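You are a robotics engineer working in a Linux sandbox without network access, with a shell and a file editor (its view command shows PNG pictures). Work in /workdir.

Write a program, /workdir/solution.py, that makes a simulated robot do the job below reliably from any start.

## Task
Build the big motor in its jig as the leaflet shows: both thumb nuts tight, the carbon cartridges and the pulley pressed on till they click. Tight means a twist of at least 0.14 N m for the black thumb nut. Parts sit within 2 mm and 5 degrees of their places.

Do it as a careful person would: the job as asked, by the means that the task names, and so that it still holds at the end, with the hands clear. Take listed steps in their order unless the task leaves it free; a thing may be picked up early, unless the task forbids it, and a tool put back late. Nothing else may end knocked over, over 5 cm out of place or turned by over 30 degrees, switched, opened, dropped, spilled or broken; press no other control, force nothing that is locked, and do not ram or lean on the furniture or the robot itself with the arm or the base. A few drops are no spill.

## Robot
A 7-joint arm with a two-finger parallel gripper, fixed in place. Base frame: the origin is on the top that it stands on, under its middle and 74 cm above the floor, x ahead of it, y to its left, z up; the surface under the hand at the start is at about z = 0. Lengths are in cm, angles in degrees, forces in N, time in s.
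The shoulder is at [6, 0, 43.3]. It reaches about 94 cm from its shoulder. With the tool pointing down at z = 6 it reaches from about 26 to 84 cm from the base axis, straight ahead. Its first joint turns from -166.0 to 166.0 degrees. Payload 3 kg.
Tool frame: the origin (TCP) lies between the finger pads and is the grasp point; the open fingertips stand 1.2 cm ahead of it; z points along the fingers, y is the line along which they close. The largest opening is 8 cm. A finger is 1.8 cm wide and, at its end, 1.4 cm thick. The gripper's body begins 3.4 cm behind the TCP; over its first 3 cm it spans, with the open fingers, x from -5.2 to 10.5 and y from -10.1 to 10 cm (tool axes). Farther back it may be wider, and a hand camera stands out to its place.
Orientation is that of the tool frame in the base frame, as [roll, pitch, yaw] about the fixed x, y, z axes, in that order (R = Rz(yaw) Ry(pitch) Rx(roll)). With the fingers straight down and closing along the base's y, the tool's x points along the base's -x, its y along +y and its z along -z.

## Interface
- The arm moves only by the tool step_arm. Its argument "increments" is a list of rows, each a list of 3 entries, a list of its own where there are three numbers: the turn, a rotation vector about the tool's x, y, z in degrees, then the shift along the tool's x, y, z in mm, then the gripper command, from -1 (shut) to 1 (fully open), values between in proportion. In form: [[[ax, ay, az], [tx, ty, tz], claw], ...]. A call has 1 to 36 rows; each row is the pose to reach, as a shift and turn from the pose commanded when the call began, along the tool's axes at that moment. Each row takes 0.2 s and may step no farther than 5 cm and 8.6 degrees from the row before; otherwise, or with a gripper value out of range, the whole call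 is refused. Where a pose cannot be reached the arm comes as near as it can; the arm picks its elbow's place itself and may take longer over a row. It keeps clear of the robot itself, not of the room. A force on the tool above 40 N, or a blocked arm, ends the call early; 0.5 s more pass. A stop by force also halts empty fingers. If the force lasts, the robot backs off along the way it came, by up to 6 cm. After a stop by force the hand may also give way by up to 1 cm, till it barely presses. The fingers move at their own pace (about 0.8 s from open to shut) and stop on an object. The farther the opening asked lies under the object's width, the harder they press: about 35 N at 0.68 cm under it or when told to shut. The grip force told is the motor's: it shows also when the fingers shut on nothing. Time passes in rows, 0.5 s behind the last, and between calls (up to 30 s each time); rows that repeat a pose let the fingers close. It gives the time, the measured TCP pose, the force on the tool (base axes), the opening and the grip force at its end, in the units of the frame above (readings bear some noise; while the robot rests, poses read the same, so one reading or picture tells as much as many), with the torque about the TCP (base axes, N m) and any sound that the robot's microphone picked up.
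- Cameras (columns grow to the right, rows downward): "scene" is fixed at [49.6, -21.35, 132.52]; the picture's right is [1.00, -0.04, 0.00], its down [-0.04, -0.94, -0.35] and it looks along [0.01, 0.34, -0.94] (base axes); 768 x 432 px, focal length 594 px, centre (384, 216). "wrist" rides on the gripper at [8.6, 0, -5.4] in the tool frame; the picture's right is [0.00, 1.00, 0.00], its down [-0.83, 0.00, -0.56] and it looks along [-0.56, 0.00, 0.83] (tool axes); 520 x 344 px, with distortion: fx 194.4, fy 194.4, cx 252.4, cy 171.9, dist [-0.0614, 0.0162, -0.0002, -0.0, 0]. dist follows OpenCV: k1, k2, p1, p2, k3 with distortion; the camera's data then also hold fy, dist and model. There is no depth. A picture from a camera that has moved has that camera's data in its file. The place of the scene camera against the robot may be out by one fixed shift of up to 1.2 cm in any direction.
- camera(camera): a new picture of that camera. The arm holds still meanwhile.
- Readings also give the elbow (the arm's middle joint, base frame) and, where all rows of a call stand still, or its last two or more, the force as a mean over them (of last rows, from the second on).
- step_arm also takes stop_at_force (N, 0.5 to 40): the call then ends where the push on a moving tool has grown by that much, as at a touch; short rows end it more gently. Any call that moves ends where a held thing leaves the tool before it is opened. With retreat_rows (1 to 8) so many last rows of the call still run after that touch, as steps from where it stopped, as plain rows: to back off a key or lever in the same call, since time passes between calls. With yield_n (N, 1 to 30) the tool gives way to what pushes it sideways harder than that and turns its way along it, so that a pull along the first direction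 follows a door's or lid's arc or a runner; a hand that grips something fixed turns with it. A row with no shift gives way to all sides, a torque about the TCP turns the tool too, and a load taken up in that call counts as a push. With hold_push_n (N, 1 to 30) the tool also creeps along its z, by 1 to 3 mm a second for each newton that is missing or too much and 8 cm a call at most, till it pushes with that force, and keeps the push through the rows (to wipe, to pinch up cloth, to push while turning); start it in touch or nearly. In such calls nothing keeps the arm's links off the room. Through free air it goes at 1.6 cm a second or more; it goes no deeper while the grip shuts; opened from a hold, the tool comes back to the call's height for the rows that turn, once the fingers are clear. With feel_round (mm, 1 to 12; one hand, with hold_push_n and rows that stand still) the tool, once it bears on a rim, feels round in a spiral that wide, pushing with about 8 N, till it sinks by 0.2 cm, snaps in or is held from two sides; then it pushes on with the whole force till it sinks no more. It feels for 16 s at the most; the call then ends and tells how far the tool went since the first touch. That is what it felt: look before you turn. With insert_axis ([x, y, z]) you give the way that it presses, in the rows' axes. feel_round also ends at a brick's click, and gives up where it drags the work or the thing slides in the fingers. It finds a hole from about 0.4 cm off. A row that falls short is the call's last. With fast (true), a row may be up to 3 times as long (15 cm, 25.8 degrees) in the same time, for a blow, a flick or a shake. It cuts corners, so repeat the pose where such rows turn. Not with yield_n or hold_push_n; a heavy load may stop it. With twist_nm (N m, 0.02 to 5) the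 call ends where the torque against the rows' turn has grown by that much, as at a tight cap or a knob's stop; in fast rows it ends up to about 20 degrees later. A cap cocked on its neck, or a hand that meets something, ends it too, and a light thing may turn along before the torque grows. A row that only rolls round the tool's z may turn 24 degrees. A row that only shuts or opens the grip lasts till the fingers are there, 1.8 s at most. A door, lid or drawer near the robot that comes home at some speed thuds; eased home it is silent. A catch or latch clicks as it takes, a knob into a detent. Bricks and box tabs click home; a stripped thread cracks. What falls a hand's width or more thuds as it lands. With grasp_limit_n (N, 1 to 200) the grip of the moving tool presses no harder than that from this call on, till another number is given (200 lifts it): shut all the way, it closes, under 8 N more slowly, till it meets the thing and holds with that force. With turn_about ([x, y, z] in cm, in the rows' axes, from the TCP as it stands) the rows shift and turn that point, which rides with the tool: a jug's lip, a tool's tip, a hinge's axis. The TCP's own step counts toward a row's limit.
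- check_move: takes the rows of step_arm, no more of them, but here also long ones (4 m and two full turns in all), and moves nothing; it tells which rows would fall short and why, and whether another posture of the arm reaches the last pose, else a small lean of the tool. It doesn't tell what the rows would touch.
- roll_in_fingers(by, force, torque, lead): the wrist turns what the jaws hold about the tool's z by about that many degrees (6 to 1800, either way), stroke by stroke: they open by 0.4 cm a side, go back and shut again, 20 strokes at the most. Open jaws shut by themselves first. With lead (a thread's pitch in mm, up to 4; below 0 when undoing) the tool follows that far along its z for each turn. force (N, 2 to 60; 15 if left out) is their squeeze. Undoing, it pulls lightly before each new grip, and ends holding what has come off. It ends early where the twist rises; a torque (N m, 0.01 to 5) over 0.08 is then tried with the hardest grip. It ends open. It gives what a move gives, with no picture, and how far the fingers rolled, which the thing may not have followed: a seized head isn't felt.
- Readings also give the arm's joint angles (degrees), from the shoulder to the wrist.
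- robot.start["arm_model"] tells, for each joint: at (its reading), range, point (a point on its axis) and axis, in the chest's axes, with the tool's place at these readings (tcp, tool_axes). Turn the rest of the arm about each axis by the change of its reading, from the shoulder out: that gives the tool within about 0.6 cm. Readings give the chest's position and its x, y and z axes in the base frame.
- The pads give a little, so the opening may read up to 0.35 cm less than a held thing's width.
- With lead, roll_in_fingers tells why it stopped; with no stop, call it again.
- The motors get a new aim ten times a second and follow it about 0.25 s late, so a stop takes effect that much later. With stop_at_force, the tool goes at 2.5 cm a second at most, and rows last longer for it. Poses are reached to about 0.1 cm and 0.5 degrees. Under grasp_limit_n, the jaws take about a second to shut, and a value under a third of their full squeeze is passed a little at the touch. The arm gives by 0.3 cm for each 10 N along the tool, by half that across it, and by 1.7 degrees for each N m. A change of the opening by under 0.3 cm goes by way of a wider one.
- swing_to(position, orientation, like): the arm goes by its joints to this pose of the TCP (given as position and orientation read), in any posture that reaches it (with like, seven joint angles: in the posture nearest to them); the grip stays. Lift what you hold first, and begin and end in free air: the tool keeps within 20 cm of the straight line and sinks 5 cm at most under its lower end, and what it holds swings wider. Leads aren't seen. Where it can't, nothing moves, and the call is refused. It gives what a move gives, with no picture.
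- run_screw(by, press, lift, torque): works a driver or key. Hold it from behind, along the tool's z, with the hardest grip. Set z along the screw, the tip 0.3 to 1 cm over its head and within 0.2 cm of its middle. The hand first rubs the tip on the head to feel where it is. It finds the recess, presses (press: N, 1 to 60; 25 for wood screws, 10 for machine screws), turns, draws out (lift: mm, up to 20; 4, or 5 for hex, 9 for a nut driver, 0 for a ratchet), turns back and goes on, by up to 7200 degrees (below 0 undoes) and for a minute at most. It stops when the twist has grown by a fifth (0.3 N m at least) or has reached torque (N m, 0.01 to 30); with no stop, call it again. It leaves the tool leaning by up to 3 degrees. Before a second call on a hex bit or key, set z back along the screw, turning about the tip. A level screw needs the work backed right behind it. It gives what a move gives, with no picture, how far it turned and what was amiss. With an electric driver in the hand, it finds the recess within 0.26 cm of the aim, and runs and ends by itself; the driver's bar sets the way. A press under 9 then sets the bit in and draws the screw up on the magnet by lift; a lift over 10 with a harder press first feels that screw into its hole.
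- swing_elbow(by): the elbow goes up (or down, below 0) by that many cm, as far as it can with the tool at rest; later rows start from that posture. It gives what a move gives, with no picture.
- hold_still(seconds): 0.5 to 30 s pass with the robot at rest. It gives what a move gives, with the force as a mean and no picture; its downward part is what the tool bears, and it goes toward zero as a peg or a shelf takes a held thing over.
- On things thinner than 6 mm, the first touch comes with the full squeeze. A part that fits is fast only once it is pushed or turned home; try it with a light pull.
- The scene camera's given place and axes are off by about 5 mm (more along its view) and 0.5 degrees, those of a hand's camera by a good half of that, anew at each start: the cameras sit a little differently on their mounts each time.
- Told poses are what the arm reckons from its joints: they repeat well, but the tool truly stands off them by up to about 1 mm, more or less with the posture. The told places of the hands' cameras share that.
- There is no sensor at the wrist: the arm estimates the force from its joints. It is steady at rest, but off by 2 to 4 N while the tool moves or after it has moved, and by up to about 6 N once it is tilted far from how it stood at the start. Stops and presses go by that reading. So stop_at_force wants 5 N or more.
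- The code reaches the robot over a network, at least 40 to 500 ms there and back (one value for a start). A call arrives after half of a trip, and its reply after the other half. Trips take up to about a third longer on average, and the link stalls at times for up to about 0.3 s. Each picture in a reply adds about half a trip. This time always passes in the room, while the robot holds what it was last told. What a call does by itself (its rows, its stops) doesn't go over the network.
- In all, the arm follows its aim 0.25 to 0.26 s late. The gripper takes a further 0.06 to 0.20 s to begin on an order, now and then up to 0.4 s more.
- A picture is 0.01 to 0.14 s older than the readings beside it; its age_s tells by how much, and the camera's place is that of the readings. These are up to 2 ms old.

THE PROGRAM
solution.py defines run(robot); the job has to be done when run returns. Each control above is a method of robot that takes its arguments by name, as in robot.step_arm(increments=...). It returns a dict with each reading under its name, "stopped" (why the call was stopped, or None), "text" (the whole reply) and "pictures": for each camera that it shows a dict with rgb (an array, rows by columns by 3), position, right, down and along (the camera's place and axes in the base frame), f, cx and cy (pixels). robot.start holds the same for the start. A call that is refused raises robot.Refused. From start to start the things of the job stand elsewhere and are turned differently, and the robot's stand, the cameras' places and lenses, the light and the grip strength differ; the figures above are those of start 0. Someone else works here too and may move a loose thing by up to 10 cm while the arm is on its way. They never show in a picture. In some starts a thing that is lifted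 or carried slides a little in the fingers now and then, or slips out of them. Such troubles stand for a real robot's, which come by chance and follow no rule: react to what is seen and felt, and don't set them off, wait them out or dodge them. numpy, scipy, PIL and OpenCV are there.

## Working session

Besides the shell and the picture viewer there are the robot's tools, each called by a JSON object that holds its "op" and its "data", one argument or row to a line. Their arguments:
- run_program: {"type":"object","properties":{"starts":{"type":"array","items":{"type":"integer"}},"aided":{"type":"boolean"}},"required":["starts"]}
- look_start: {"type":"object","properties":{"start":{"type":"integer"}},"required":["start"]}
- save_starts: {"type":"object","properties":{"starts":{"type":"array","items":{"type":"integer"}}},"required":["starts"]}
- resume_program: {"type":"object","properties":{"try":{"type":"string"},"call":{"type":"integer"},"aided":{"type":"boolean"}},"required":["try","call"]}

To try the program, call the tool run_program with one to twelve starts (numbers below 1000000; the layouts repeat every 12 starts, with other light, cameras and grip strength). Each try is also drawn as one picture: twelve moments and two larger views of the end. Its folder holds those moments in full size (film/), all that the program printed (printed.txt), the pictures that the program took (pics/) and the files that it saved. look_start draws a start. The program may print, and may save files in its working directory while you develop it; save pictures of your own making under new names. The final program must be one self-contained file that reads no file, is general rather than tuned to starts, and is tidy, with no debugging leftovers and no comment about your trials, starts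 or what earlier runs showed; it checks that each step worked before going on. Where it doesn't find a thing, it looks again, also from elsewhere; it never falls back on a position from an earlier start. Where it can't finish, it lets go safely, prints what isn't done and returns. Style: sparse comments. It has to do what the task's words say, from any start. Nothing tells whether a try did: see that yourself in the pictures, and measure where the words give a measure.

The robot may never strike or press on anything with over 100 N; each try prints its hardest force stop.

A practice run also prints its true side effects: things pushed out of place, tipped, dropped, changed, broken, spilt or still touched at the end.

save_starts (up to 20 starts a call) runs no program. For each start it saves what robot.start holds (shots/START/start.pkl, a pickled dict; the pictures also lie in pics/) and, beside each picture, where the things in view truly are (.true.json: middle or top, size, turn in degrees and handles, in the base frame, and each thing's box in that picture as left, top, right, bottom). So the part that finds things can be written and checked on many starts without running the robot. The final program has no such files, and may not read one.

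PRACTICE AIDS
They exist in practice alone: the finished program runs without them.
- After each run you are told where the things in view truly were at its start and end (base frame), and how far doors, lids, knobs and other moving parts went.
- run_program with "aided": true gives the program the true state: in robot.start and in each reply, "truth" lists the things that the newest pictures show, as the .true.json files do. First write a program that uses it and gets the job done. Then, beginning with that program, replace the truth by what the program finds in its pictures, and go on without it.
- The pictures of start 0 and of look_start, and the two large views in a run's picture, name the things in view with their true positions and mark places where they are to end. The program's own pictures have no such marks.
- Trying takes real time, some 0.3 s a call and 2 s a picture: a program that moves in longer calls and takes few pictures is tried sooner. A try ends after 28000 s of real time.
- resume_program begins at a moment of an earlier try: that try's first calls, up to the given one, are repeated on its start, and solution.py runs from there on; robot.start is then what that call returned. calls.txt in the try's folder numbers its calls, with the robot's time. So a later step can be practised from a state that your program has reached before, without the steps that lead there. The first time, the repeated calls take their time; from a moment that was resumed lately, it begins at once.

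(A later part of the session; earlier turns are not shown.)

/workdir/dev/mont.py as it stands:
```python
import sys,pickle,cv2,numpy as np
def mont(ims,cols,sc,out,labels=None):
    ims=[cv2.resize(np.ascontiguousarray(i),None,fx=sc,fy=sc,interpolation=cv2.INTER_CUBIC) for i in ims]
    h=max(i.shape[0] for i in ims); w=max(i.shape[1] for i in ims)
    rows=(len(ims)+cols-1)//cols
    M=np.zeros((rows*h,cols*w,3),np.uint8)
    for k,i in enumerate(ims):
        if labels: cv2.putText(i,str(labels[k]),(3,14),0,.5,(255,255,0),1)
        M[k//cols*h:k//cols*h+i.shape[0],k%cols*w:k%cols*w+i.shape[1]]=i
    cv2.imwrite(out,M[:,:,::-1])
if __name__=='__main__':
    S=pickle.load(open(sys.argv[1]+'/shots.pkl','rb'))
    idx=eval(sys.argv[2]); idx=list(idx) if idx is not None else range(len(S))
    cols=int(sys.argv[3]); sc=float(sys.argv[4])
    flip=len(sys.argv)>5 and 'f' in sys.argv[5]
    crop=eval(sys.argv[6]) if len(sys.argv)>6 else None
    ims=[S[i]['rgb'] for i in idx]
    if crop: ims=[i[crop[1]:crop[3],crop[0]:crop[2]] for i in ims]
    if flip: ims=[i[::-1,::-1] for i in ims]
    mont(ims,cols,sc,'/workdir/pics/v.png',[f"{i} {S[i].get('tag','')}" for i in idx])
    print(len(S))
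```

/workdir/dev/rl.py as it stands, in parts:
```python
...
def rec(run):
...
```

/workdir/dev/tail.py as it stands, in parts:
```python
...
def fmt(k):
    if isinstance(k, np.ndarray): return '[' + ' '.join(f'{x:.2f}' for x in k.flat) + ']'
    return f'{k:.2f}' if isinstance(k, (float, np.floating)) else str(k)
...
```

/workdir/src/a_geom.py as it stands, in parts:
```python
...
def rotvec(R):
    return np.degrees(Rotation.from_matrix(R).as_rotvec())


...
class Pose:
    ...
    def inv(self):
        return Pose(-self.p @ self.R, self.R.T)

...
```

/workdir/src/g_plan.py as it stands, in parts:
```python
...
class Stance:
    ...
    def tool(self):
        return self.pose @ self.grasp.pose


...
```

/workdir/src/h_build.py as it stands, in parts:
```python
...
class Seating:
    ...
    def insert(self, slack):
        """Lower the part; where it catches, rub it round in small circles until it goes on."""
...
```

```bash
cd /workdir; sed -n 1,330p src/h_build.py
```

```text
# ---------------------------------------------------------------- keeping track of the parts

class Lookout:
    def __init__(self, arm):
        self.arm, self.room, self.leads = arm, arm.room, []

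    def see(self, point, distance, yaw, pitch):
        """A list with the view of this point, empty if there is no way to get one."""
        goal = self.arm.vantage(point, distance, yaw, pitch)
        if goal is None:
            return []
        self.arm.opening = 8.
        self.arm.travel(goal, exact=False)
        return [self.arm.look()]

    def find_jig(self):
        arm, room, views = self.arm, self.room, []
        for azimuths in ((-15, 25), (5, -50), (60, 95), (-85, -20)):
            for azimuth in azimuths:
                R = pointing(azimuth, 30)
                eye = arm.kinematics.shoulder * (1, 1, 0) + rot(Z * azimuth) @ (45, 0, 60)
                arm.travel(Pose(eye - R @ arm.lens.p, R), exact=False)
                views.append(arm.look())
            found = find_jig(views)
            if found:
                room.set_jig(found[0])
                room.wood, azimuth = found[1], arm.kinematics.polar(room.jig)[0]
                close = [view for yaw, pitch, distance in ((150, 25, 19), (100, 0, 17), (50, 30, 20), (0, 5, 17),
                                                           (-50, 25, 17), (-90, 0, 17))
                         for view in self.see(room.jig(Z * 4), distance, azimuth + yaw, pitch)]
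                jig, share = calibrate(close, room.jig, arm.mount, room.before(room.fixed[0]))
                note('jig', jig.p, jig.yaw, share, arm.mount.p)  #dev
                if share > .5:
                    room.set_jig(jig)
                    return close
                arm.mount.p, arm.mount.R = np.zeros(3), np.eye(3)
        raise Trouble("the jig wasn't found")

    def survey(self, turn=0, views=()):
        jig, views = self.room.jig, list(views)
        for x, y in ((-27, -7), (-9, -7), (9, -7), (28, -7), (28, 12), (9, 12), (-9, 12), (-27, 12)):
            views += self.see(jig((x, y, BOARD_TOP)), 24, jig.yaw + 90 + turn, 20)
        self.notice(views)

    def forget(self, thing, place):
        self.room.parts.remove(thing)
        self.leads.append(place)

    def notice(self, views):
        """Forget the loose parts that these views show to be gone, and search them for any that are missing."""
        finder = Finder(self.room, views)
        for thing in self.room.loose():
            if finder.nearest(thing.middle):
                finder.cover(thing)
                if finder.judge(thing).seen > .7 and thing.quality < .12:
                    note(' gone', thing.kind.name, thing.middle, thing.quality, thing.seen)  #dev
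                    self.forget(thing, thing.middle)
        if any(map(self.room.lacks, KIT)):
            finder.cover()
            for thing in finder.search():
                note(' found', thing.kind.name, thing.middle, angle(thing.pose.axis, Z), thing.quality)  #dev
                self.leads = [k for k in self.leads if norm((k - thing.middle)[:2]) > 11]

    def follow_leads(self):
        """Look round the places where parts were last seen."""
        while self.leads and any(map(self.room.lacks, KIT)):
            spot = self.leads.pop() * (1, 1, 0) + Z * BOARD_TOP
            azimuth = self.arm.kinematics.polar(Pose(spot))[0]
            self.notice([view for yaw in (70, 0) for view in self.see(spot, 24, azimuth + yaw, 15)])
        self.leads = []

    def find(self, kind):
        self.follow_leads()
        for turn in (-60, 50, -150):
            if not self.room.loose(kind):
                self.survey(turn)
            if not self.room.loose(kind):
                spot, azimuth = self.room.jig(Z * 6), self.arm.kinematics.polar(self.room.jig)[0]
                self.hunt(kind, spot, [k for yaw in (150, 70, -10) for k in self.see(spot, 17, azimuth + turn / 3 + yaw, 10)])
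        if not self.room.loose(kind):
            raise Lost(f"no {kind.name} was found")
        return min(self.room.loose(kind), key=lambda k: norm(k.middle - self.room.jig.p) + 100 * k.misses)

    def examine(self, thing, views):
        """Correct a part's pose from close views, the last of which has to show it; tells whether it does."""
        self.notice(views[-1:])
        if thing not in self.room.parts:
            return False
        finder, others = Finder(self.room, views), self.room.before(thing)
        finder.cover(thing)
        self.room.parts.remove(thing)
        raised = bool(thing.pose(thing.shape.hull)[:, 2].min() > self.room.floor(thing.middle, 2) + .5)
        best = finder.study(thing, raised)
        pose = refine(thing.shape, best.pose, views[-1:], [.07, .07, .02, .1, .1, 1], others=others, reaches=(2, 1.5, 1.5))
        hits = agreement(thing.shape, pose, views[-1:], others)
        note(' exam', pose.p - thing.pose.p, 'tilt', angle(pose.axis, Z), 'q', best.quality, 'h', best.hits.sum() / (len(best.hits) + 1e-9), hits.sum() / (len(hits) + 1e-9), len(hits), 'last', pose.p - best.pose.p)  #dev
        if best.quality < .12 or hits.sum() < .25 * len(hits):
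            self.leads.append(thing.middle)
            return False
        thing.pose = pose
        self.room.parts.append(thing)
        return True

    def anchor(self, view, *without):
        """The jig as this view shows it."""
        room = self.room
        members = [(k.shape, room.jig.inv() @ k.pose) for k in room.parts if k.fitted and k not in without]
        others = [room.fixed[1], *without] + ([self.arm.load()] if room.held else [])
        return refine(Group([(BELL, Pose())] + members, Z * 6), room.jig, [view], [.08, .08, .04, .05, .05, .3],
                      others=lambda _: others, reaches=(2.5, 2, 1.5))

    def check_grip(self, view):
        """Find how the held part sits in the fingers, allowing for its having slid or swung."""
        tool, load = self.arm.tool, self.arm.load()
        others, (across, closing, _) = self.room.before(load), tool.R.T
        down = unit(closing * closing[2] - Z)

        def fit(pose, spread, prior=None):
            pose = refine(load.shape, pose, [view], spread, tool.R, others, (3, 2, 1.5, 1.5), prior, .12)
            hits = agreement(load.shape, pose, [view], others, .12)
            return hits.sum() / (len(hits) + 10) - .2 * norm(pose(load.shape.middle) - load.middle), pose

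        nudges = (Z * 0, .13 * across, -.13 * across, .1 * closing, -.1 * closing)
        share, pose = max((fit(load.pose.moved(k), [.1, .07, .05, .8, 1.5, 2.5], load.pose) for k in nudges),
                          key=lambda k: k[0])
        slid = max((fit(pose.moved(slide * down).turned(swing * closing, tool(Z * .5)), [.1, .04, .15, .6, 4, 1])
                    for slide in (0, .3, .6) for swing in (0, 10, -10, 22, -22)), key=lambda k: k[0])
        note(' inhand', *[x for s, p in ((share, pose), slid) for x in (s, (p(load.shape.middle) - load.middle) @ tool.R, rotvec(p.R @ load.pose.R.T) @ tool.R)], 'w', self.arm.width)  #dev
        if share < .5 and slid[0] > share + .12:
            pose = slid[1]
        self.arm.in_hand = tool.inv() @ pose
        fitted(self.room.held.kind, pose)  #dev

    def shows_in_place(self, thing, view):
        """Whether the view shows a part at its place in the motor; None if it shows too little of it."""
        place, others = self.anchor(view, thing) @ self.room.jig.inv() @ thing.pose, self.room.before(thing)
        poses = [refine(thing.shape, place.moved(Z * k), [view], [.07, .07, .15, 1, 1, 2], others=others) for k in (0, .4, .8)]
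        hits = [agreement(thing.shape, k, [view], others) for k in poses]
        shares = [k.sum() / (len(k) + 5) for k in hits]
        note(' verify', len(hits[0]), *[x for p, s in zip(poses, shares) for x in (p.p - place.p, s)], 'q', quality_of(self.room, thing, view))  #dev
        fitted(thing.kind, poses[np.argmax(shares)]); truth_of(self.arm, thing)  #dev
        if len(hits[0]) < 25:
            return None
        return shares[0] > max(.35, max(shares) - .08) and poses[0].p[2] < place.p[2] + .22

    def confirm(self, thing):
        """Make sure that a part has stayed in its place, else find out where it is."""
        views, azimuth = [self.arm.look()], self.arm.kinematics.polar(thing.pose)[0]
        if self.shows_in_place(thing, views[0]):
            return
        for yaw in (110, -40, 35):
            views += self.see(thing.middle, 14, azimuth + yaw, 15)
            if self.shows_in_place(thing, views[-1]):
                return
        thing.fitted = False
        self.forget(thing, thing.middle)
        self.hunt(thing.kind, thing.middle, views)
        raise Trouble(f"the {thing.kind.name} isn't in its place")

    def hunt(self, kind, spot, views):
        """Look for a part that may be caught in any way near this spot."""
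        thing = Finder(self.room, views).hunt(kind, spot)
        note(' hunt', *([thing.middle, angle(thing.pose.axis, Z), thing.quality, thing.hits.mean()] if thing else []))  #dev
        if thing:
            self.room.parts.append(thing)


# ---------------------------------------------------------------- fitting one part

class Step:
    """`place` is the part's pose in the jig; it begins to engage at height `entry`. It is let go `short` of its place
    by a hand that leans by `lean` at most or, where that can't be done, by any hand `early` short of it."""
    slack = .2

    def __init__(self, name, kind, place, entry, lean, short=0., early=None):
        self.name, self.kind, self.place, self.entry = name, kind, place, entry - place.p[2]
        self.lean, self.short, self.early = lean, short, short if early is None else early

    def site(self, arm, thing, strict):
        goal = (arm.room.jig @ self.place).moved(Z * (self.short if strict else self.early))
        return Site(arm, thing, self.kind.stances(goal, flips=False), self.lean if strict else 66, plays=(.7,), upward=True)

    def do(self, builder):
        arm, (thing, site, stance) = builder.arm, builder.fetch(self)
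        seating = Seating(builder, self, site, stance)
        for _ in range(4):
            seating.align()
            if self.lower(seating):
                break
        else:
            raise Trouble(f"the {self.kind.name} doesn't go in")
        self.push(seating)
        arm.let_go(seating.stance.opening)
        thing.pose, thing.fitted = arm.room.jig @ self.place, True
        self.finish(seating, thing)
        arm.withdraw()
        builder.lookout.confirm(thing)

    def lower(self, seating):
        return seating.insert(self.slack)

    def push(self, seating):
        pass

    def finish(self, seating, thing):
        pass


class PoleStep(Step):
    def lower(self, seating):
        """Land on the outer rim of the slot and slide inward until the piece drops in."""
        arm, out = seating.arm, seating.goal.R[:, 1]
        arm.settle(seating.tool(.65).moved(.22 * out))
        arm.feel(seating.tool(.05).moved(.22 * out), 6, .1)
        landed = seating.height()
        for shift in (.1, 0, -.08, -.16, -.24):
            arm.go(seating.tool(max(landed - .18, -.1)).moved(shift * out), step=.06, hold=1)
            note('  slide', shift, landed, seating.height())  #dev
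            if seating.height() < max(landed - .1, .08):
                break
        arm.resync()
        arm.feel(arm.aim.moved(-Z * (seating.height() + .25)), 10, .1)
        return seating.is_down(.12)


class BearingStep(Step):
    slack = .4

    def finish(self, seating, thing):
        seating.press(thing, 1.05, 15)


class ClickStep(Step):
    slack = .65

    def push(self, seating):
        for force in (15, 25) if seating.short < .1 else ():
            if not seating.clicked():
                seating.arm.resync()
                seating.arm.feel(seating.tool(-.8), force, .1)
                note('  push', force, seating.height(), seating.arm.force)  #dev

    def finish(self, seating, thing):
        for force in (25, 34):
            if not seating.clicked():
                seating.press(thing, 0., force)


class Seating:
    """Brings the held part into its place."""

    def __init__(self, builder, step, site, stance):
        self.arm, self.lookout, self.room, self.step, self.site = builder.arm, builder.lookout, builder.room, step, site
        self.stance, self.jig, self.clicks, self.entered = stance, self.room.jig, self.arm.clicks, False
        self.short, self.offset = stance.pose.p[2] - (self.jig @ step.place).p[2], np.zeros(3)

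    @property
    def goal(self):
        return (self.jig @ self.room.jig.inv() @ self.stance.pose).moved(self.offset - Z * self.short)

    def tool(self, height):
        return self.goal.moved(Z * height) @ self.arm.in_hand.inv()

    def height(self):
        return self.arm.load().pose.p[2] - self.goal.p[2]

    def clicked(self):
        return self.arm.clicks > self.clicks

    def sight(self):
        """Find the held part and the motor in one picture, so that the camera's errors cancel."""
        view = self.arm.look()
        self.lookout.check_grip(view)
        self.jig = self.lookout.anchor(view)
        note(' anchor', (self.jig.p - self.room.jig.p) @ self.arm.tool.R, wrap(self.jig.yaw - self.room.jig.yaw))  #dev
        anchored(self.jig, self.arm)  #dev
        return view

    def follow_shaft(self, view):
        """Until the upper bearing is in, the shaft can lean a little."""
        for shaft in [k for k in self.room.parts if k.fitted and k.kind is ARMATURE]:
            pose, tip = self.jig @ self.room.jig.inv() @ shaft.pose, Z * shaft.shape.height
            others = self.room.before(shaft)(view) + [self.arm.load()]
            seen = refine(shaft.shape, pose, [view], [.04, .04, .03, .5, .5, .1], others=lambda _: others)
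            self.offset = (seen(tip) - pose(tip)) * (1, 1, 0)
            note(' shaft', self.offset)  #dev

    def adapt(self):
        """Choose the hand's pose anew if the part has shifted in it."""
        grasp = Grasp(self.arm.in_hand.inv(), self.stance.grasp.hold, self.stance.grasp.overlap)
        shift, turn = grasp.pose.gap(self.stance.grasp.pose)
        if shift > .35 or turn > 5:
            self.site.lean = 70
            self.stance = self.site.stance(grasp)
            if not self.stance:
                raise Trouble(f"the {self.step.kind.name} has slid in the fingers")
            return True
        return False

    def align(self):
        arm, entry = self.arm, self.step.entry
        top = max(k.pose(k.shape.hull)[:, 2].max() for k in self.room.things() if k.fitted or k.shape is BELL)
        clear = max(top + .9 - self.goal.p[2], entry + .8)
        if not self.entered:
            arm.travel(self.tool(clear))
            view = self.sight()
            if self.adapt():
                arm.travel(self.tool(clear))
                view = self.sight()
        if self.entered or clear > entry + 1.5:
            arm.resync()
            if self.entered:
                arm.go(self.tool(self.height() + .3), step=.5)
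            else:
                arm.settle(self.tool(clear))
            arm.reach(self.tool(entry + .8))
            view = self.sight()
        if self.step.kind in (SPACER, BEARING):
            self.follow_shaft(view)
        self.entered = True
        arm.settle(self.tool(entry + .5))
        arm.settle(self.tool(entry + .2))

    def is_down(self, slack):
        self.sight()
        note('  down?', self.height() - self.short, slack)  #dev
        return self.height() < self.short + slack
```

```bash
cd /workdir; sed -n 331,620p src/h_build.py; cat dev/tail.py dev/rl.py
```

```text
    def insert(self, slack):
        """Lower the part; where it catches, rub it round in small circles until it goes on."""
        arm, bottom = self.arm, self.short or -.3
        arm.feel(self.tool(bottom), 7, .2)
        for _ in range(4):
            caught = self.height()
            note('  stop', caught - self.short, arm.force)  #dev
            if caught < self.short + slack:
                break
            for radius, begin in itertools.product((.07, .14, .21), (0, 120, 240)):
                centre = self.tool(caught - .2)
                arm.follow([centre.moved(rot(Z * (begin + k)) @ X * radius) for k in (0, 40, 80, 120)])
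                if self.height() < caught - .13:
                    break
            else:
                break
            note('  rubbed', radius, begin)  #dev
            arm.resync()
            arm.feel(arm.aim.moved(Z * (bottom - self.height())), 7, .2)
        return self.is_down(slack)

    def press(self, thing, opening, force):
        """Press on the part's top with the fingertips."""
        arm, top = self.arm, self.goal(Z * thing.shape.height) - self.offset
        goal = upright_hand(arm, top + Z * 1.2, opening, thing)
        arm.shift(Z * max(0., top[2] + 2.3 - arm.tool.p[2]), step=.5)
        if arm.aim.gap(goal)[1] > 4:
            arm.withdraw()
            arm.fingers(opening + 1)
            arm.travel(goal.moved(Z * 3))
        arm.go(goal.moved(Z * 1.1), step=.5)
        arm.fingers(opening)
        arm.settle(goal.moved(Z * .9))
        arm.feel(goal.moved(-Z * (.2 + force / 30)), force, .1)
        note('  press', arm.tool.p - goal.p, arm.force)  #dev
        arm.shift(Z * .9, step=.5)
        arm.resync()
        arm.fingers(opening + 1)


class Tightening:
    """Runs a thumb nut down its rod in strokes and draws it tight."""
    PITCH, RUN, SWING, STROKE, TWIST = .08, .5, 50., 102., .2

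    def __init__(self, name, x):
        self.name, self.x = name, x

    def do(self, builder):
        arm, jig = builder.arm, builder.room.jig
        nut = min((k for k in builder.room.parts if k.fitted and k.kind is NUT),
                  key=lambda k: norm(k.pose.p - jig((self.x, 0, 10))))
        yaw = min((jig.yaw, jig.yaw + 180), key=lambda k: abs(arm.kinematics.polar(Pose(jig.p, pointing(k)))[5] - 45))

        def hand(turn, lift=0.):
            rise = max(0., nut.pose.p[2] - builder.room.jig.p[2] - NUT_SEAT)
            return Pose(jig((self.x, 0, NUT_SEAT + 1.8 + rise + lift)), pointing(yaw - turn))

        arm.opening = 3.
        arm.travel(hand(0, 3.5))
        jig = builder.lookout.anchor(arm.look())
        arm.go(hand(-self.SWING, 3.5))
        arm.settle(hand(-self.SWING, 1.2))
        arm.reach(hand(-self.SWING))
        arm.settle(hand(-self.SWING))
        for _ in range(18):
            self.spin(arm, yaw)
            nut.pose = nut.pose.moved(-Z * 3 * self.STROKE / 360 * self.PITCH)
            arm.resync(.5)
            arm.go(hand(-self.SWING))
            if nut.pose.p[2] < builder.room.jig.p[2] + NUT_SEAT - .03 and self.draw_tight(arm, hand):
                break
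        else:
            raise Trouble("the thumb nut doesn't come tight")
        nut.pose = builder.room.jig @ at(self.x, 0, NUT_SEAT)
        arm.withdraw()

    def spin(self, arm, yaw):
        """Three light strokes; a nut that is down just slips in the fingers."""
        turns, rows = np.linspace(-self.SWING, self.STROKE - self.SWING, 6), []
        for opening, way in ((1.7, turns), (2.7, turns[::-1])) * 3:
            arm.opening = opening
            rows += [arm.row(Pose(arm.aim.p, pointing(yaw - k))) for k in way]
        reply = arm.read(arm.robot.step_arm(increments=rows, grasp_limit_n=200))
        if reply["stopped"]:
            arm.resync()
            raise Trouble("the fingers met something at the thumb nut")

    def draw_tight(self, arm, hand):
        """One firm stroke. The nut is tight if it stands, prises the pads apart with its corners and resists the twist."""
        def twist(turn):
            arm.go(Pose(arm.aim.p, hand(turn).R), hold=1)
            return arm.reply["ft_torque"][2]

        arm.settle(hand(-self.SWING))
        idle = np.mean([twist(k) for k in (-46, -42, -38, -34)])
        arm.fingers(0, 33.)
        widths, twists, tight = [arm.width], [], False
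        for turn in range(-28, 57, 6) if arm.width > 1.5 else ():
            twists.append(twist(turn) - idle)
            widths.append(arm.width)
            tight = arm.width > min(widths) + .04 and np.mean(twists[-3:]) > self.TWIST
            if tight:
                break
        note('  tight', tight, idle, np.array(twists), np.array(widths))  #dev
        arm.fingers(2.7)
        arm.resync(.5)
        if not tight:
            arm.go(hand(-self.SWING))
        return tight


SHAFT_TOP, NUT_SEAT = 12.97, 9.4
STEPS = [BearingStep("lower bearing", BEARING, at(z=2.9), 3.3, 20, .2),
         PoleStep("blue pole piece", BLUE_POLE, at(z=2.8, yaw=180), 3.3, 15),
         PoleStep("red pole piece", RED_POLE, at(z=2.8), 3.3, 15),
         Step("armature", ARMATURE, at(z=2.05), 5., 50),
         Step("spacer", SPACER, at(z=7.8), SHAFT_TOP, 30, early=4.),
         Step("housing", HOUSING, at(z=2.4), 7.8, 25, .7),
         Step("end plate", PLATE, at(z=8.4), ROD_TOP, 25),
         BearingStep("upper bearing", BEARING, at(z=9.4), SHAFT_TOP, 20, .2),
         Step("first thumb nut", NUT, at(-ROD_X, 0, NUT_SEAT + Tightening.RUN), ROD_TOP, 30),
         Step("second thumb nut", NUT, at(ROD_X, 0, NUT_SEAT + Tightening.RUN), ROD_TOP, 30),
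         Tightening("first thumb nut tight", -ROD_X),
         Tightening("second thumb nut tight", ROD_X),
         ClickStep("first carbon cartridge", CARTRIDGE, at(0, 2.04, 7.8), 9.4, 30, early=.6),
         ClickStep("second carbon cartridge", CARTRIDGE, at(0, -2.04, 7.8), 9.4, 30, early=.6),
         Step("impeller", IMPELLER, at(z=10.1), SHAFT_TOP, 30, early=1.8),
         ClickStep("pulley", PULLEY, at(z=11.9), SHAFT_TOP, 30, early=.4)]


# ---------------------------------------------------------------- the whole job

class Builder:
    def __init__(self, robot):
        self.room = Room()
        self.arm = Arm(robot, self.room)
        self.lookout = Lookout(self.arm)

    def options(self, thing, step):
        """Where the part could be taken next, the most welcome first, and whether that is its place in the motor."""
        arm, upright = self.arm, [k for k in thing.kind.stands if k[2, 2] > .9]
        yield step.site(arm, thing, True), True
        for rest in upright if thing.moves < 4 else []:
            yield from ((k, False) for k in stages(arm, thing, rest))
        yield step.site(arm, thing, False), True
        for rest in thing.kind.stands[len(upright):]:
            yield from ((k, False) for k in stages(arm, thing, rest))

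    def plan(self, thing, step):
        here = Site(self.arm, thing, thing.kind.stances(thing.pose))
        for site, final in self.options(thing, step):
            stances = choose(here, site)
            if stances:
                note(' plan', final, 'w', stances[0].grasp.hold.width, 'ov', stances[0].grasp.overlap, *[x for k in stances for x in ('lean', angle(k.tool.axis, -Z) * np.sign(k.tool.R[2, 0]), k.cost)], stances[1].pose.p)  #dev
                return *stances, site, final
        raise Trouble(f"the {thing.kind.name} can't be gripped where it is")

    def hover(self, thing, stance):
        """Where the hand waits before it goes in."""
        rise = max(2.5, thing.pose(thing.shape.hull)[:, 2].max() - stance.tool.p[2] + 2)
        return stance.tool.moved(stance.way * min(rise / stance.way[2], max(rise, 6.5)))

    def approach(self, thing, step):
        """Look at the part from the side and from where the hand waits; gives the plan, or None if it is gone."""
        arm, lookout = self.arm, self.lookout
        azimuth = arm.kinematics.polar(thing.pose)[0]
        views = lookout.see(thing.middle, 16, azimuth + (105, -15, 60)[thing.misses % 3], 15)
        if views and not lookout.examine(thing, views):
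            return None
        for _ in range(3):
            begin, end, site, final = self.plan(thing, step)
            arm.opening = min(8., begin.opening + 1.5 * (begin.way[2] > .9))
            arm.travel(self.hover(thing, begin))
            views = views[:1] + [arm.look()]
            if not lookout.examine(thing, views):
                return None
            planned, begin.pose = begin.pose, thing.kind.nearest(thing.pose, begin.pose)
            if planned.gap(begin.pose)[0] < .35 and planned.gap(begin.pose)[1] < 6:
                return begin, end, site, final
        return None

    def pick(self, thing, stance):
        arm, width = self.arm, stance.grasp.hold.width
        thing.pose, arm.opening = stance.pose, stance.opening
        hover = self.hover(thing, stance)
        arm.go(hover, hold=2)
        try:
            arm.reach(stance.tool)
            if abs(arm.tool.p - stance.tool.p).max() > .1:
                arm.settle(stance.tool)
            arm.fingers(0, thing.kind.squeeze)
            note(' grip', arm.tool.p - stance.tool.p, arm.width, width, arm.force)  #dev
            if not width - .45 < arm.width < width + .3:
                raise Trouble(f"the fingers missed the {thing.kind.name}")
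        except Trouble:
            arm.fingers(stance.opening)
            arm.go(hover, step=1.)
            raise
        arm.take(thing)
        arm.carry(arm.aim.moved(hover.p - stance.tool.p), step=1.5)

    def put_down(self, stance, site):
        arm, thing = self.arm, self.room.held
        above = stance.way * min(3 / stance.way[2], 6.5)
        arm.travel(stance.pose.moved(above) @ arm.in_hand.inv())
        self.lookout.check_grip(arm.look())
        grasp = Grasp(arm.in_hand.inv(), stance.grasp.hold, stance.grasp.overlap)
        if grasp.pose.gap(stance.grasp.pose)[1] > 5:
            stance = site.stance(grasp) or Stance(stance.tool @ arm.in_hand, grasp, stance.opening, stance.way, 0)
            above = stance.way * min(3 / stance.way[2], 6.5)
            arm.travel(stance.pose.moved(above) @ arm.in_hand.inv())
        goal = stance.pose @ arm.in_hand.inv()
        arm.go(goal.moved(.25 * above), step=1.)
        arm.feel(goal.moved(-Z * .5), 5, .1)
        note(' put', arm.tool.p - goal.p, arm.force)  #dev
        arm.resync()
        thing.pose, thing.moves = arm.load().pose, thing.moves + 1
        arm.let_go(stance.opening)
        arm.shift(self.hover(thing, stance).p - stance.tool.p, step=1.)

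    def fetch(self, step):
        """Take the part in a grip that suits its place, putting it down on the way where that is needed."""
        thing = None
        for _ in range(10):
            if thing not in self.room.parts:
                thing = self.lookout.find(step.kind)
            try:
                plan = self.approach(thing, step)
                if plan:
                    begin, end, site, final = plan
                    self.pick(thing, begin)
                    if final:
                        return thing, site, end
                    self.put_down(end, site)
            except Trouble:
                thing.misses += 1
                raise
        raise Trouble(f"the {step.kind.name} couldn't be picked up")

    def recover(self):
        """Get the hand empty and clear after something went wrong."""
        arm, thing = self.arm, self.room.held
        arm.resync()
        arm.go(arm.aim, hold=3)
        if thing and arm.width < arm.held_width / 2:
            self.room.held = None
            self.lookout.forget(thing, arm.tool.p)
        arm.withdraw()
        if self.room.held:
            grasp = Grasp(arm.in_hand.inv(), Hold(0, 1, arm.width + .1), 1.)
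            for site in (site for rest in thing.kind.stands for site in stages(arm, thing, rest)):
                stance = site.stance(grasp)
                if stance:
                    return self.put_down(stance, site)
            spot = free_spots(arm, thing)[0]
            pose = thing.kind.resting(arm.load().pose.R, spot[:2], self.room.floor(spot))
            self.put_down(Stance(pose, grasp, min(8., arm.width + 1.2), Z, 0), Site(arm, thing, [pose]))

    def make_safe(self):
        for _ in range(3):
            try:
                return self.recover()
            except Trouble as trouble:
                print(f"While clearing the hand: {trouble}.")

    def attempt(self, step):
        for _ in range(6):
            try:
                mark(self, step)  #dev
                step.do(self)
                return True
            except Trouble as trouble:
                print(f"{step.name}: {trouble}.")
                note('TROUBLE', trouble, self.arm.reply['t'], tail(self.arm.reply), self.arm.reply['joint angles'])  #dev
                self.make_safe()
                if isinstance(trouble, Lost):
                    break
        return False


def run(robot):
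    builder, to_do = Builder(robot), list(STEPS)
    try:
        builder.lookout.survey(views=builder.lookout.find_jig())
        while to_do and builder.attempt(to_do[0]):
            to_do.pop(0)
    except (Trouble, robot.Refused) as trouble:
        print(f"Stopped: {trouble}.")
        builder.make_safe()
    print("Not done: " + ", ".join(k.name for k in to_do) if to_do else "The motor is built.")


import ctypes, pickle, time, traceback, resource
NAMES = {'ball bearing': BEARING, 'blue pole piece': BLUE_POLE, 'red pole piece': RED_POLE, 'armature': ARMATURE, 'brass spacer': SPACER,
         'steel motor housing': HOUSING, 'motor end plate': PLATE, 'black thumb nut': NUT, 'carbon cartridge': CARTRIDGE,
         'white impeller': IMPELLER, 'brass pulley': PULLEY}
KINDS = {k.name: k for k in KIT}
class D:
    shots, calls, step, aided, truth = 0, 0, 'jig', False, []
def fmt(k):
    if isinstance(k, np.ndarray): return '[' + ' '.join(f'{x:.2f}' for x in k.flat) + ']'
    return f'{k:.2f}' if isinstance(k, (float, np.floating)) else str(k)
def note(*a):
    with open('log.txt', 'a') as f: print(*map(fmt, a), f'#{D.shots - 1}', file=f)
def record(*a):
    with open('rec.pkl', 'ab') as f: pickle.dump(a, f)
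def fitted(kind, pose): record('fit', D.shots - 1, kind.name, pose.p, pose.R)
def anchored(jig, arm): record('jig', D.shots - 1, jig.p, jig.R)
def tail(rep):
    return ' | '.join(k for k in rep['text'].split('\n') if not k.startswith(('t:', 'position', 'orientation', 'wrist_force', 'mean force', 'ft_torque', 'grip', 'joint', 'elbow', 'chest', 'truth')))[:300]
def truth_of(arm, thing):
    us = [u for u in D.truth if NAMES.get(u['name']) is thing.kind]
    if us:
        u = min(us, key=lambda u: norm(u['centre'] - thing.middle))
        note('  TRUE', (u['centre'] - thing.middle) @ arm.room.jig.R, u['yaw'], u['tilt'])
def quality_of(room, thing, view):
    F = Finder(room, [view]); F.cover(thing); return F.judge(thing).quality
def state(arm):
    room = arm.room
    return dict(mount=(arm.mount.p, arm.mount.R), jig=room.jig and (room.jig.p, room.jig.R), wood=getattr(room, 'wood', None), aim=(arm.aim.p, arm.aim.R),
                opening=arm.opening, squeeze=arm.squeeze, lens=(arm.lens.p, arm.lens.R), clicks=arm.clicks,
                parts=[(t.kind.name, t.pose.p, t.pose.R, t.fitted, t.moves, t.misses) for t in room.parts],
                held=room.parts.index(room.held) if room.held in room.parts else None, in_hand=arm.in_hand and (arm.in_hand.p, arm.in_hand.R))
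def restore(room, s):
    room.set_jig(Pose(*s['jig'])); room.wood = s['wood']; room.parts = []
    for n, p, R, f, mv, ms in s['parts']:
        t = Thing(KINDS[n].shape, Pose(p, R), KINDS[n]); t.fitted, t.moves, t.misses = f, mv, ms; room.parts.append(t)
    room.held = None if s['held'] is None else room.parts[s['held']]
def mark(b, step):
    D.step = step.name
    pickle.dump(dict(state(b.arm), step=STEPS.index(step), leads=b.lookout.leads, calls=D.calls), open(f'state{D.calls}.pkl', 'wb'))
    note('STEP', STEPS.index(step), step.name, 'call', D.calls, 't', b.arm.reply['t'], 'cpu', time.process_time(), 'MB', resource.getrusage(0).ru_maxrss // 1024, np.round(b.arm.reply['joint angles']).astype(int).tolist())
_look = Arm.look
def look(self):
    v = _look(self); c = v.told
    D.shots += 1
    if D.aided: D.truth = self.robot.hold_still(seconds=.5).get('truth', [])
    record('shot', D.shots - 1, dict(rgb=v.rgb.astype(np.uint8), position=c.p, right=c.R[:, 0], down=c.R[:, 1], along=c.R[:, 2], f=v.focal[0], fy=v.focal[1],
           cx=v.centre[0] + .5, cy=v.centre[1] + .5, dist=v.dist, p=v.tool.p, R=v.tool.R, w=v.width, tag=D.step, state=state(self), truth=D.truth, t=self.reply['t']))
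    return v
Arm.look = look
class Count:
    def __init__(s, r):
        s.r, s.start, s.Refused = r, r.start, r.Refused
        if 'wrist' not in r.start['pictures']: s.start = pickle.load(open('/workdir/shots/2/start.pkl', 'rb'))
    def __getattr__(s, k):
        def f(**kw):
            D.calls += 1; ctypes.CDLL(None).malloc_trim(0); r = getattr(s.r, k)(**kw)
            if r.get('heard'): note('   HEARD', r.get('heard'), r['t'])
            if r.get('stopped') and 'as much as was asked' not in r['text']: note('   STOPPED', tail(r))
            return r
        return f
RESUME = None
_run = run
def run(robot):
    D.aided = 'truth' in robot.start
    robot = Count(robot)
    try:
        if RESUME:
            s = pickle.load(open(RESUME, 'rb')); D.calls = s['calls']
            def found(self): return []
            def init(b, robot, _init=Builder.__init__):
                _init(b, robot); a = b.arm; restore(b.room, s); a.read(robot.hold_still(seconds=.5))
                a.mount.p, a.mount.R = s['mount']; a.aim, a.opening, a.squeeze, a.lens = Pose(*s['aim']), s['opening'], s['squeeze'], Pose(*s['lens'])
                b.lookout.leads, b.lookout.find_jig = s['leads'], lambda: []
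                def once(views=()): del b.lookout.survey
                b.lookout.survey = once
                b.first = s['step']
            Builder.__init__ = init
            _attempt = Builder.attempt
            Builder.attempt = lambda b, step: STEPS.index(step) < b.first or _attempt(b, step)
        _run(robot)
    except BaseException:
        traceback.print_exc(); note('CRASH', traceback.format_exc()[-900:])
    note('END call', D.calls, 'cpu', time.process_time(), 'MB', resource.getrusage(0).ru_maxrss // 1024)
# replay helpers: from rl import *
import glob,pickle,sys,os
for f in sorted(glob.glob('/workdir/src/*.py'))+['/workdir/dev/tail.py']:
    exec(compile(open(f).read(),f,'exec'))
sys.path.insert(0,'/workdir/dev')
from mont import mont
def note(*a): print(*map(fmt,a))
def record(*a): pass
def folder(run): return sorted(glob.glob(f'/workdir/runs/{run}*'))[-1]
def rec(run):
    V={}
    with open(folder(run)+'/rec.pkl','rb') as f:
        while True:
            try: a=pickle.load(f)
            except Exception: break
            if a[0]=='shot':
                s=a[2]; v=View(s,Pose(s['p'],s['R']),s['w'],Pose(*s['state']['mount'])); v.raw=s; v.tag=s['tag']; v.fits=[]; v.n=a[1]; V[a[1]]=v
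            elif a[0]=='fit': V[a[1]].fits.append((KINDS[a[2]].shape,Pose(*a[3:])))
            elif a[0]=='jig': V[a[1]].fits.append((BELL,Pose(*a[2:])))
    return V
def room_at(v):
    room=Room(); restore(room,v.raw['state']); return room
class Still(Arm):
    def __init__(s,v):
        st=v.raw['state']; s.room=room_at(v); s.kinematics=Kinematics(pickle.load(open('/workdir/shots/2/start.pkl','rb'))); s.mount=v.mount
        s.tool,s.width,s.aim,s.opening,s.lens=v.tool,v.width,Pose(*st['aim']),st['opening'],Pose(*st['lens']); s.in_hand=st['in_hand'] and Pose(*st['in_hand']); s.look=lambda:v
    def reaches(s,p): return True
def overlay(v,items,half=70,sc=3.5,centre=None,flip=True,margin=.12,others=()):
    uvs=[seen_edges(v,sh,po,others,spacing=2.5,margin=margin)[1] for sh,po in items]
    c=v.project(items[0][1](items[0][0].middle) if centre is None else centre)
    o=np.round(c-half).astype(int)
    im=cv2.warpAffine(v.rgb,np.array([[1/sc,0,o[0]],[0,1/sc,o[1]]],float),(int(2*half*sc),)*2,flags=cv2.INTER_CUBIC|cv2.WARP_INVERSE_MAP).clip(0,255)
    im=(255*(im/255)**.75).astype(np.uint8)
    for uv,col in zip(uvs,[(0,255,0),(0,255,255),(255,0,255),(255,255,0)]*9):
        for p in uv: cv2.circle(im,tuple(np.round((p-o)*sc*16).astype(int).tolist()),16,col,-1,cv2.LINE_AA,4)
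    return np.ascontiguousarray(im[::-1,::-1]) if flip else im
def show(V,idx,cols=3,half=70,sc=3,dz=2.,draw=True,parts=False,centre=None):
    ims=[]
    for i in idx:
        v=V[i]; items=list(v.fits)+([(t.shape,t.pose) for t in room_at(v).things() if t.kind] if parts else [])
        ims.append(overlay(v,items if draw else [],half,sc,v.tool(Z*dz) if centre is None else centre) if half else v.rgb[::-1,::-1])
    mont(ims,cols,1 if half else sc,'/workdir/pics/v.png',[f'{i} {V[i].tag}' for i in idx])
```

```bash
cd /workdir; cat > /tmp/a.py <<'E'
import sys; sys.path.insert(0,'/workdir/dev')
from rl import *
for run in ('022_start50','022_start55'):
    V=rec(run)
    L=[v.tool.inv()@v.told for v in V.values()]
    P=np.array([l.p for l in L]); R=np.array([rotvec(l.R@L[0].R.T) for l in L])
    print(run,P.mean(0),P.std(0),R.std(0))
    for i in list(V)[:45]:
        v=V[i]; print(i,v.tag[:12].ljust(12),fmt(P[i]-np.median(P,0)),fmt(R[i]-np.median(R,0)),'tool',fmt(v.tool.p),'aim-tool',fmt((np.array(v.raw['state']['aim'][0])-v.tool.p)@v.tool.R))
E
python3 /tmp/a.py
```

```text
022_start50 [ 8.70246793  0.0112615  -5.41462196] [0.04493633 0.07290042 0.02508635] [0.03790153 0.02990713 0.03117077]
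0 jig          [-0.06 -0.12 0.04] [0.05 -0.00 -0.03] tool [54.14 -12.82 50.93] aim-tool [-0.00 0.00 -0.02]
1 jig          [-0.03 -0.14 0.06] [0.07 -0.01 -0.07] tool [51.04 21.23 50.93] aim-tool [-0.02 -0.06 -0.03]
2 jig          [-0.15 0.11 -0.04] [-0.03 0.01 0.02] tool [48.62 15.72 14.18] aim-tool [-0.02 -0.00 -0.01]
3 jig          [-0.09 0.12 0.02] [0.06 0.00 0.00] tool [51.67 14.74 12.68] aim-tool [0.03 0.01 0.01]
4 jig          [0.02 0.05 0.09] [0.02 0.02 0.01] tool [52.28 18.48 14.94] aim-tool [-0.01 -0.00 0.01]
5 jig          [0.03 -0.09 0.01] [0.03 -0.00 -0.03] tool [51.04 15.35 12.70] aim-tool [0.00 0.00 -0.00]
6 jig          [-0.04 -0.12 0.01] [0.05 0.03 -0.01] tool [53.67 13.84 12.17] aim-tool [0.02 0.01 -0.01]
7 jig          [-0.15 -0.12 -0.01] [0.09 0.06 -0.02] tool [50.41 17.70 15.17] aim-tool [0.01 -0.00 0.01]
8 jig          [-0.02 -0.01 0.03] [-0.03 0.02 0.06] tool [26.35 11.18 16.54] aim-tool [-0.02 0.02 -0.01]
9 jig          [0.01 0.05 0.04] [-0.00 -0.04 0.07] tool [41.69 9.07 16.99] aim-tool [0.04 -0.03 0.03]
10 jig          [-0.00 0.10 0.03] [0.00 0.02 -0.01] tool [59.79 8.83 16.98] aim-tool [-0.01 0.02 0.00]
11 jig          [-0.01 0.09 0.06] [0.08 -0.02 0.00] tool [78.76 8.68 16.99] aim-tool [-0.01 0.00 0.01]
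12 jig          [0.02 0.02 -0.04] [-0.01 -0.02 0.02] tool [78.84 23.74 16.63] aim-tool [-0.01 -0.01 0.03]
13 jig          [0.00 0.03 0.02] [-0.10 0.04 -0.01] tool [59.87 27.81 17.05] aim-tool [-0.03 -0.01 0.03]
14 jig          [0.00 0.07 0.02] [-0.08 0.04 -0.02] tool [41.95 27.94 16.98] aim-tool [-0.01 0.03 -0.00]
15 jig          [-0.02 0.05 0.02] [-0.07 0.01 0.01] tool [23.86 28.01 17.00] aim-tool [-0.05 -0.02 -0.00]
16 lower bearin [-0.09 0.10 0.02] [-0.05 -0.00 0.03] tool [62.59 12.40 10.56] aim-tool [-0.02 0.01 -0.01]
17 lower bearin [0.04 -0.03 0.01] [-0.01 -0.08 0.02] tool [63.34 10.96 6.54] aim-tool [-0.01 -0.01 -0.03]
18 lower bearin [0.04 -0.05 -0.00] [0.03 0.03 -0.03] tool [50.84 15.48 13.00] aim-tool [-0.01 -0.03 0.03]
19 lower bearin [0.04 -0.05 -0.00] [0.02 0.00 -0.04] tool [50.93 15.40 5.47] aim-tool [-0.01 0.06 -0.05]
20 lower bearin [0.00 -0.04 0.01] [0.01 0.00 0.02] tool [50.88 15.44 4.66] aim-tool [-0.06 -0.01 0.11]
21 lower bearin [0.01 -0.04 -0.02] [0.06 0.02 -0.01] tool [50.94 15.54 15.97] aim-tool [0.05 -0.03 -0.04]
22 blue pole pi [-0.10 0.08 -0.02] [-0.02 -0.06 0.03] tool [18.44 29.18 11.46] aim-tool [-0.01 -0.06 -0.02]
23 blue pole pi [-0.16 0.08 -0.01] [-0.05 -0.02 0.01] tool [19.47 28.88 8.45] aim-tool [0.00 -0.01 -0.01]
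24 blue pole pi [0.03 -0.09 0.00] [0.02 -0.02 -0.02] tool [51.63 13.87 15.71] aim-tool [0.01 -0.05 0.03]
25 blue pole pi [-0.00 -0.08 -0.02] [0.01 0.05 0.00] tool [51.78 13.88 8.26] aim-tool [0.05 -0.01 0.01]
26 blue pole pi [0.03 -0.04 -0.01] [0.05 -0.00 -0.01] tool [51.79 13.94 6.95] aim-tool [0.01 0.01 0.24]
27 blue pole pi [0.01 -0.05 -0.02] [-0.01 0.03 -0.01] tool [51.69 13.85 15.99] aim-tool [-0.12 0.05 -0.03]
28 red pole pie [-0.06 0.14 0.03] [-0.05 -0.06 0.05] tool [41.72 26.51 11.62] aim-tool [0.00 -0.02 0.06]
29 red pole pie [-0.00 -0.13 -0.01] [0.06 -0.02 -0.03] tool [43.09 25.52 8.46] aim-tool [0.00 -0.00 -0.00]
30 red pole pie [-0.02 -0.11 0.01] [-0.01 -0.07 0.06] tool [50.87 17.25 15.69] aim-tool [0.00 0.02 -0.01]
31 red pole pie [-0.02 -0.08 -0.01] [-0.02 0.01 0.06] tool [50.78 17.38 8.30] aim-tool [-0.07 -0.08 0.00]
32 red pole pie [0.00 -0.15 -0.01] [-0.03 -0.06 0.02] tool [50.88 17.26 7.01] aim-tool [0.03 -0.04 0.20]
33 red pole pie [-0.02 -0.08 0.00] [0.04 -0.03 -0.01] tool [50.84 17.17 16.07] aim-tool [-0.01 0.05 0.00]
34 armature     [-0.06 0.08 0.01] [-0.03 0.04 -0.05] tool [62.21 5.99 13.08] aim-tool [-0.03 -0.00 -0.01]
35 armature     [0.02 -0.05 -0.02] [-0.02 0.05 -0.02] tool [62.84 4.43 12.88] aim-tool [-0.02 0.00 0.01]
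36 armature     [0.03 -0.00 -0.01] [0.03 0.05 0.06] tool [50.83 15.33 21.44] aim-tool [-0.03 -0.02 0.02]
37 armature     [0.03 0.02 -0.02] [0.03 -0.02 0.05] tool [50.93 15.34 15.71] aim-tool [-0.02 0.03 0.02]
38 armature     [0.02 0.01 -0.02] [0.05 -0.03 -0.02] tool [50.90 15.39 12.03] aim-tool [0.02 -0.02 -0.00]
39 armature     [0.02 -0.00 0.01] [-0.04 -0.05 -0.01] tool [50.89 15.40 16.04] aim-tool [0.03 -0.03 0.02]
40 spacer       [-0.03 0.07 0.01] [-0.00 -0.04 0.02] tool [49.81 4.95 8.40] aim-tool [0.01 -0.02 0.01]
41 spacer       [0.00 -0.04 0.00] [-0.00 -0.01 -0.04] tool [50.57 3.47 4.50] aim-tool [0.01 -0.01 -0.00]
42 spacer       [-0.03 0.08 0.01] [0.01 -0.03 0.02] tool [44.54 1.49 8.39] aim-tool [-0.01 0.01 0.00]
43 spacer       [-0.02 0.10 0.00] [-0.01 -0.00 0.01] tool [43.14 0.55 8.38] aim-tool [0.04 0.02 0.00]
44 spacer       [0.06 -0.03 -0.00] [0.04 -0.00 -0.01] tool [43.55 -1.14 4.53] aim-tool [-0.00 -0.00 0.01]
022_start55 [ 8.66557606 -0.04763462 -5.41046177] [0.04064208 0.0534903  0.02251442] [0.051863   0.07062773 0.0348197 ]
0 jig          [-0.11 -0.00 -0.05] [0.13 0.06 0.01] tool [54.01 -12.78 51.03] aim-tool [-0.01 -0.02 -0.01]
1 jig          [-0.06 -0.02 0.01] [0.05 0.04 0.04] tool [51.00 21.03 51.01] aim-tool [-0.00 0.00 -0.02]
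2 jig          [-0.01 0.15 0.01] [0.04 -0.19 0.00] tool [48.56 25.65 14.32] aim-tool [-0.01 0.01 0.03]
3 jig          [-0.00 0.08 -0.01] [0.00 -0.08 0.05] tool [51.81 25.14 12.69] aim-tool [0.02 0.00 0.01]
4 jig          [-0.01 -0.00 0.05] [-0.01 0.02 -0.02] tool [51.53 28.87 15.00] aim-tool [-0.01 -0.00 -0.00]
5 jig          [-0.07 -0.02 -0.03] [0.05 0.05 0.02] tool [50.76 25.62 12.73] aim-tool [-0.01 -0.01 0.00]
6 jig          [-0.10 0.04 -0.07] [0.15 0.02 0.09] tool [53.59 24.78 12.19] aim-tool [-0.00 0.00 -0.05]
7 jig          [-0.15 0.04 0.00] [0.14 -0.02 -0.02] tool [50.32 26.35 12.74] aim-tool [0.01 -0.00 0.03]
8 jig          [-0.01 0.02 0.02] [-0.04 0.03 0.02] tool [24.02 21.84 16.59] aim-tool [0.00 0.02 -0.03]
9 jig          [-0.00 0.02 0.00] [-0.07 -0.03 0.04] tool [42.00 18.70 17.03] aim-tool [-0.01 0.01 -0.01]
10 jig          [0.01 0.04 -0.03] [0.03 0.01 -0.01] tool [59.97 18.75 17.04] aim-tool [0.00 -0.00 0.00]
11 jig          [0.00 0.01 0.03] [0.04 0.00 -0.04] tool [78.93 18.82 17.17] aim-tool [0.01 -0.02 0.07]
12 jig          [0.02 0.01 -0.01] [0.01 0.05 0.02] tool [76.52 30.54 15.24] aim-tool [0.02 0.03 0.04]
13 jig          [0.02 0.02 -0.01] [-0.05 -0.05 -0.01] tool [59.95 37.69 17.01] aim-tool [-0.02 -0.00 -0.02]
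14 jig          [-0.01 0.01 -0.01] [-0.01 -0.03 -0.04] tool [41.92 37.69 17.07] aim-tool [-0.02 -0.02 0.01]
15 jig          [-0.01 -0.00 0.04] [-0.04 -0.02 -0.03] tool [23.91 37.72 17.05] aim-tool [0.01 -0.02 0.01]
16 lower bearin [0.02 0.08 -0.00] [-0.01 -0.12 -0.05] tool [37.35 21.94 10.59] aim-tool [-0.02 0.01 -0.01]
17 lower bearin [0.01 0.02 -0.01] [-0.06 -0.03 0.04] tool [38.53 20.93 6.55] aim-tool [0.00 0.01 -0.00]
18 lower bearin [-0.03 -0.03 -0.02] [-0.00 0.08 -0.01] tool [51.07 25.43 12.97] aim-tool [0.05 -0.00 -0.02]
19 lower bearin [-0.05 -0.03 -0.04] [0.05 0.04 0.07] tool [50.89 25.36 5.56] aim-tool [0.01 -0.01 -0.01]
20 lower bearin [-0.03 -0.04 0.00] [0.07 0.02 0.01] tool [50.90 25.42 4.69] aim-tool [0.06 -0.03 0.07]
21 lower bearin [-0.04 0.00 -0.00] [-0.03 0.06 0.02] tool [51.07 25.38 16.00] aim-tool [-0.02 0.02 -0.01]
22 blue pole pi [0.03 0.02 0.06] [0.01 -0.10 -0.08] tool [30.99 16.78 9.31] aim-tool [-0.02 -0.00 0.00]
23 blue pole pi [0.04 0.08 -0.03] [-0.07 -0.05 -0.01] tool [32.43 14.10 6.64] aim-tool [0.00 0.01 -0.01]
24 blue pole pi [-0.13 -0.02 0.00] [0.12 0.08 0.00] tool [50.98 23.61 15.68] aim-tool [-0.03 -0.02 0.01]
25 blue pole pi [-0.08 -0.03 -0.01] [0.12 0.06 0.00] tool [50.99 23.73 16.08] aim-tool [0.04 -0.04 0.02]
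26 blue pole pi [-0.10 -0.02 0.02] [0.12 -0.02 -0.04] tool [50.95 23.65 8.64] aim-tool [0.04 0.00 0.00]
27 blue pole pi [-0.09 -0.01 -0.01] [0.11 0.09 0.07] tool [50.96 23.94 7.60] aim-tool [-0.00 -0.02 -0.00]
28 blue pole pi [-0.08 -0.02 -0.03] [0.12 0.08 -0.02] tool [50.93 23.72 8.57] aim-tool [-0.02 -0.05 -0.08]
29 blue pole pi [-0.12 0.02 -0.03] [0.13 0.05 0.03] tool [50.94 23.53 7.31] aim-tool [-0.02 -0.02 0.18]
30 blue pole pi [-0.10 0.01 -0.02] [0.12 0.08 0.06] tool [50.90 23.51 15.97] aim-tool [-0.04 0.00 -0.10]
31 red pole pie [0.04 0.07 0.02] [-0.06 -0.10 0.05] tool [16.97 29.90 11.60] aim-tool [0.04 -0.00 0.03]
32 red pole pie [0.03 -0.01 -0.03] [-0.05 0.01 -0.03] tool [18.52 28.04 8.58] aim-tool [0.03 -0.02 -0.02]
33 red pole pie [0.01 0.10 0.01] [0.00 -0.16 0.01] tool [51.77 26.98 15.89] aim-tool [-0.01 -0.05 -0.00]
34 red pole pie [0.03 0.14 -0.01] [0.00 -0.07 0.05] tool [51.90 27.18 8.40] aim-tool [0.03 0.09 -0.04]
35 red pole pie [0.03 0.12 -0.03] [0.01 -0.12 -0.00] tool [52.09 27.15 8.29] aim-tool [-0.04 0.26 -0.00]
36 red pole pie [0.03 0.09 -0.01] [0.01 -0.11 -0.02] tool [51.86 27.05 8.42] aim-tool [0.02 -0.02 -0.04]
37 red pole pie [0.04 0.13 -0.02] [-0.02 -0.12 0.04] tool [52.07 27.35 8.22] aim-tool [-0.02 0.27 -0.00]
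38 red pole pie [0.05 0.11 0.02] [0.01 -0.15 -0.00] tool [51.84 27.06 8.48] aim-tool [0.04 -0.02 0.05]
39 red pole pie [0.04 0.10 -0.00] [0.03 -0.16 -0.02] tool [52.04 26.93 8.33] aim-tool [-0.00 0.01 -0.00]
40 red pole pie [0.01 0.09 -0.02] [0.02 -0.11 0.07] tool [51.79 26.96 8.40] aim-tool [0.05 -0.13 -0.04]
41 red pole pie [0.03 0.12 -0.02] [-0.03 -0.15 -0.02] tool [52.13 27.22 8.21] aim-tool [-0.06 0.20 -0.00]
42 red pole pie [-0.00 -0.02 -0.02] [-0.02 0.02 0.03] tool [46.38 7.98 7.35] aim-tool [-0.01 -0.01 0.00]
43 red pole pie [0.05 0.08 0.02] [-0.02 -0.07 0.02] tool [45.71 10.27 10.09] aim-tool [0.00 -0.04 0.02]
44 red pole pie [0.02 -0.00 0.01] [-0.05 -0.02 -0.01] tool [46.73 8.73 6.70] aim-tool [0.02 0.01 0.02]
```

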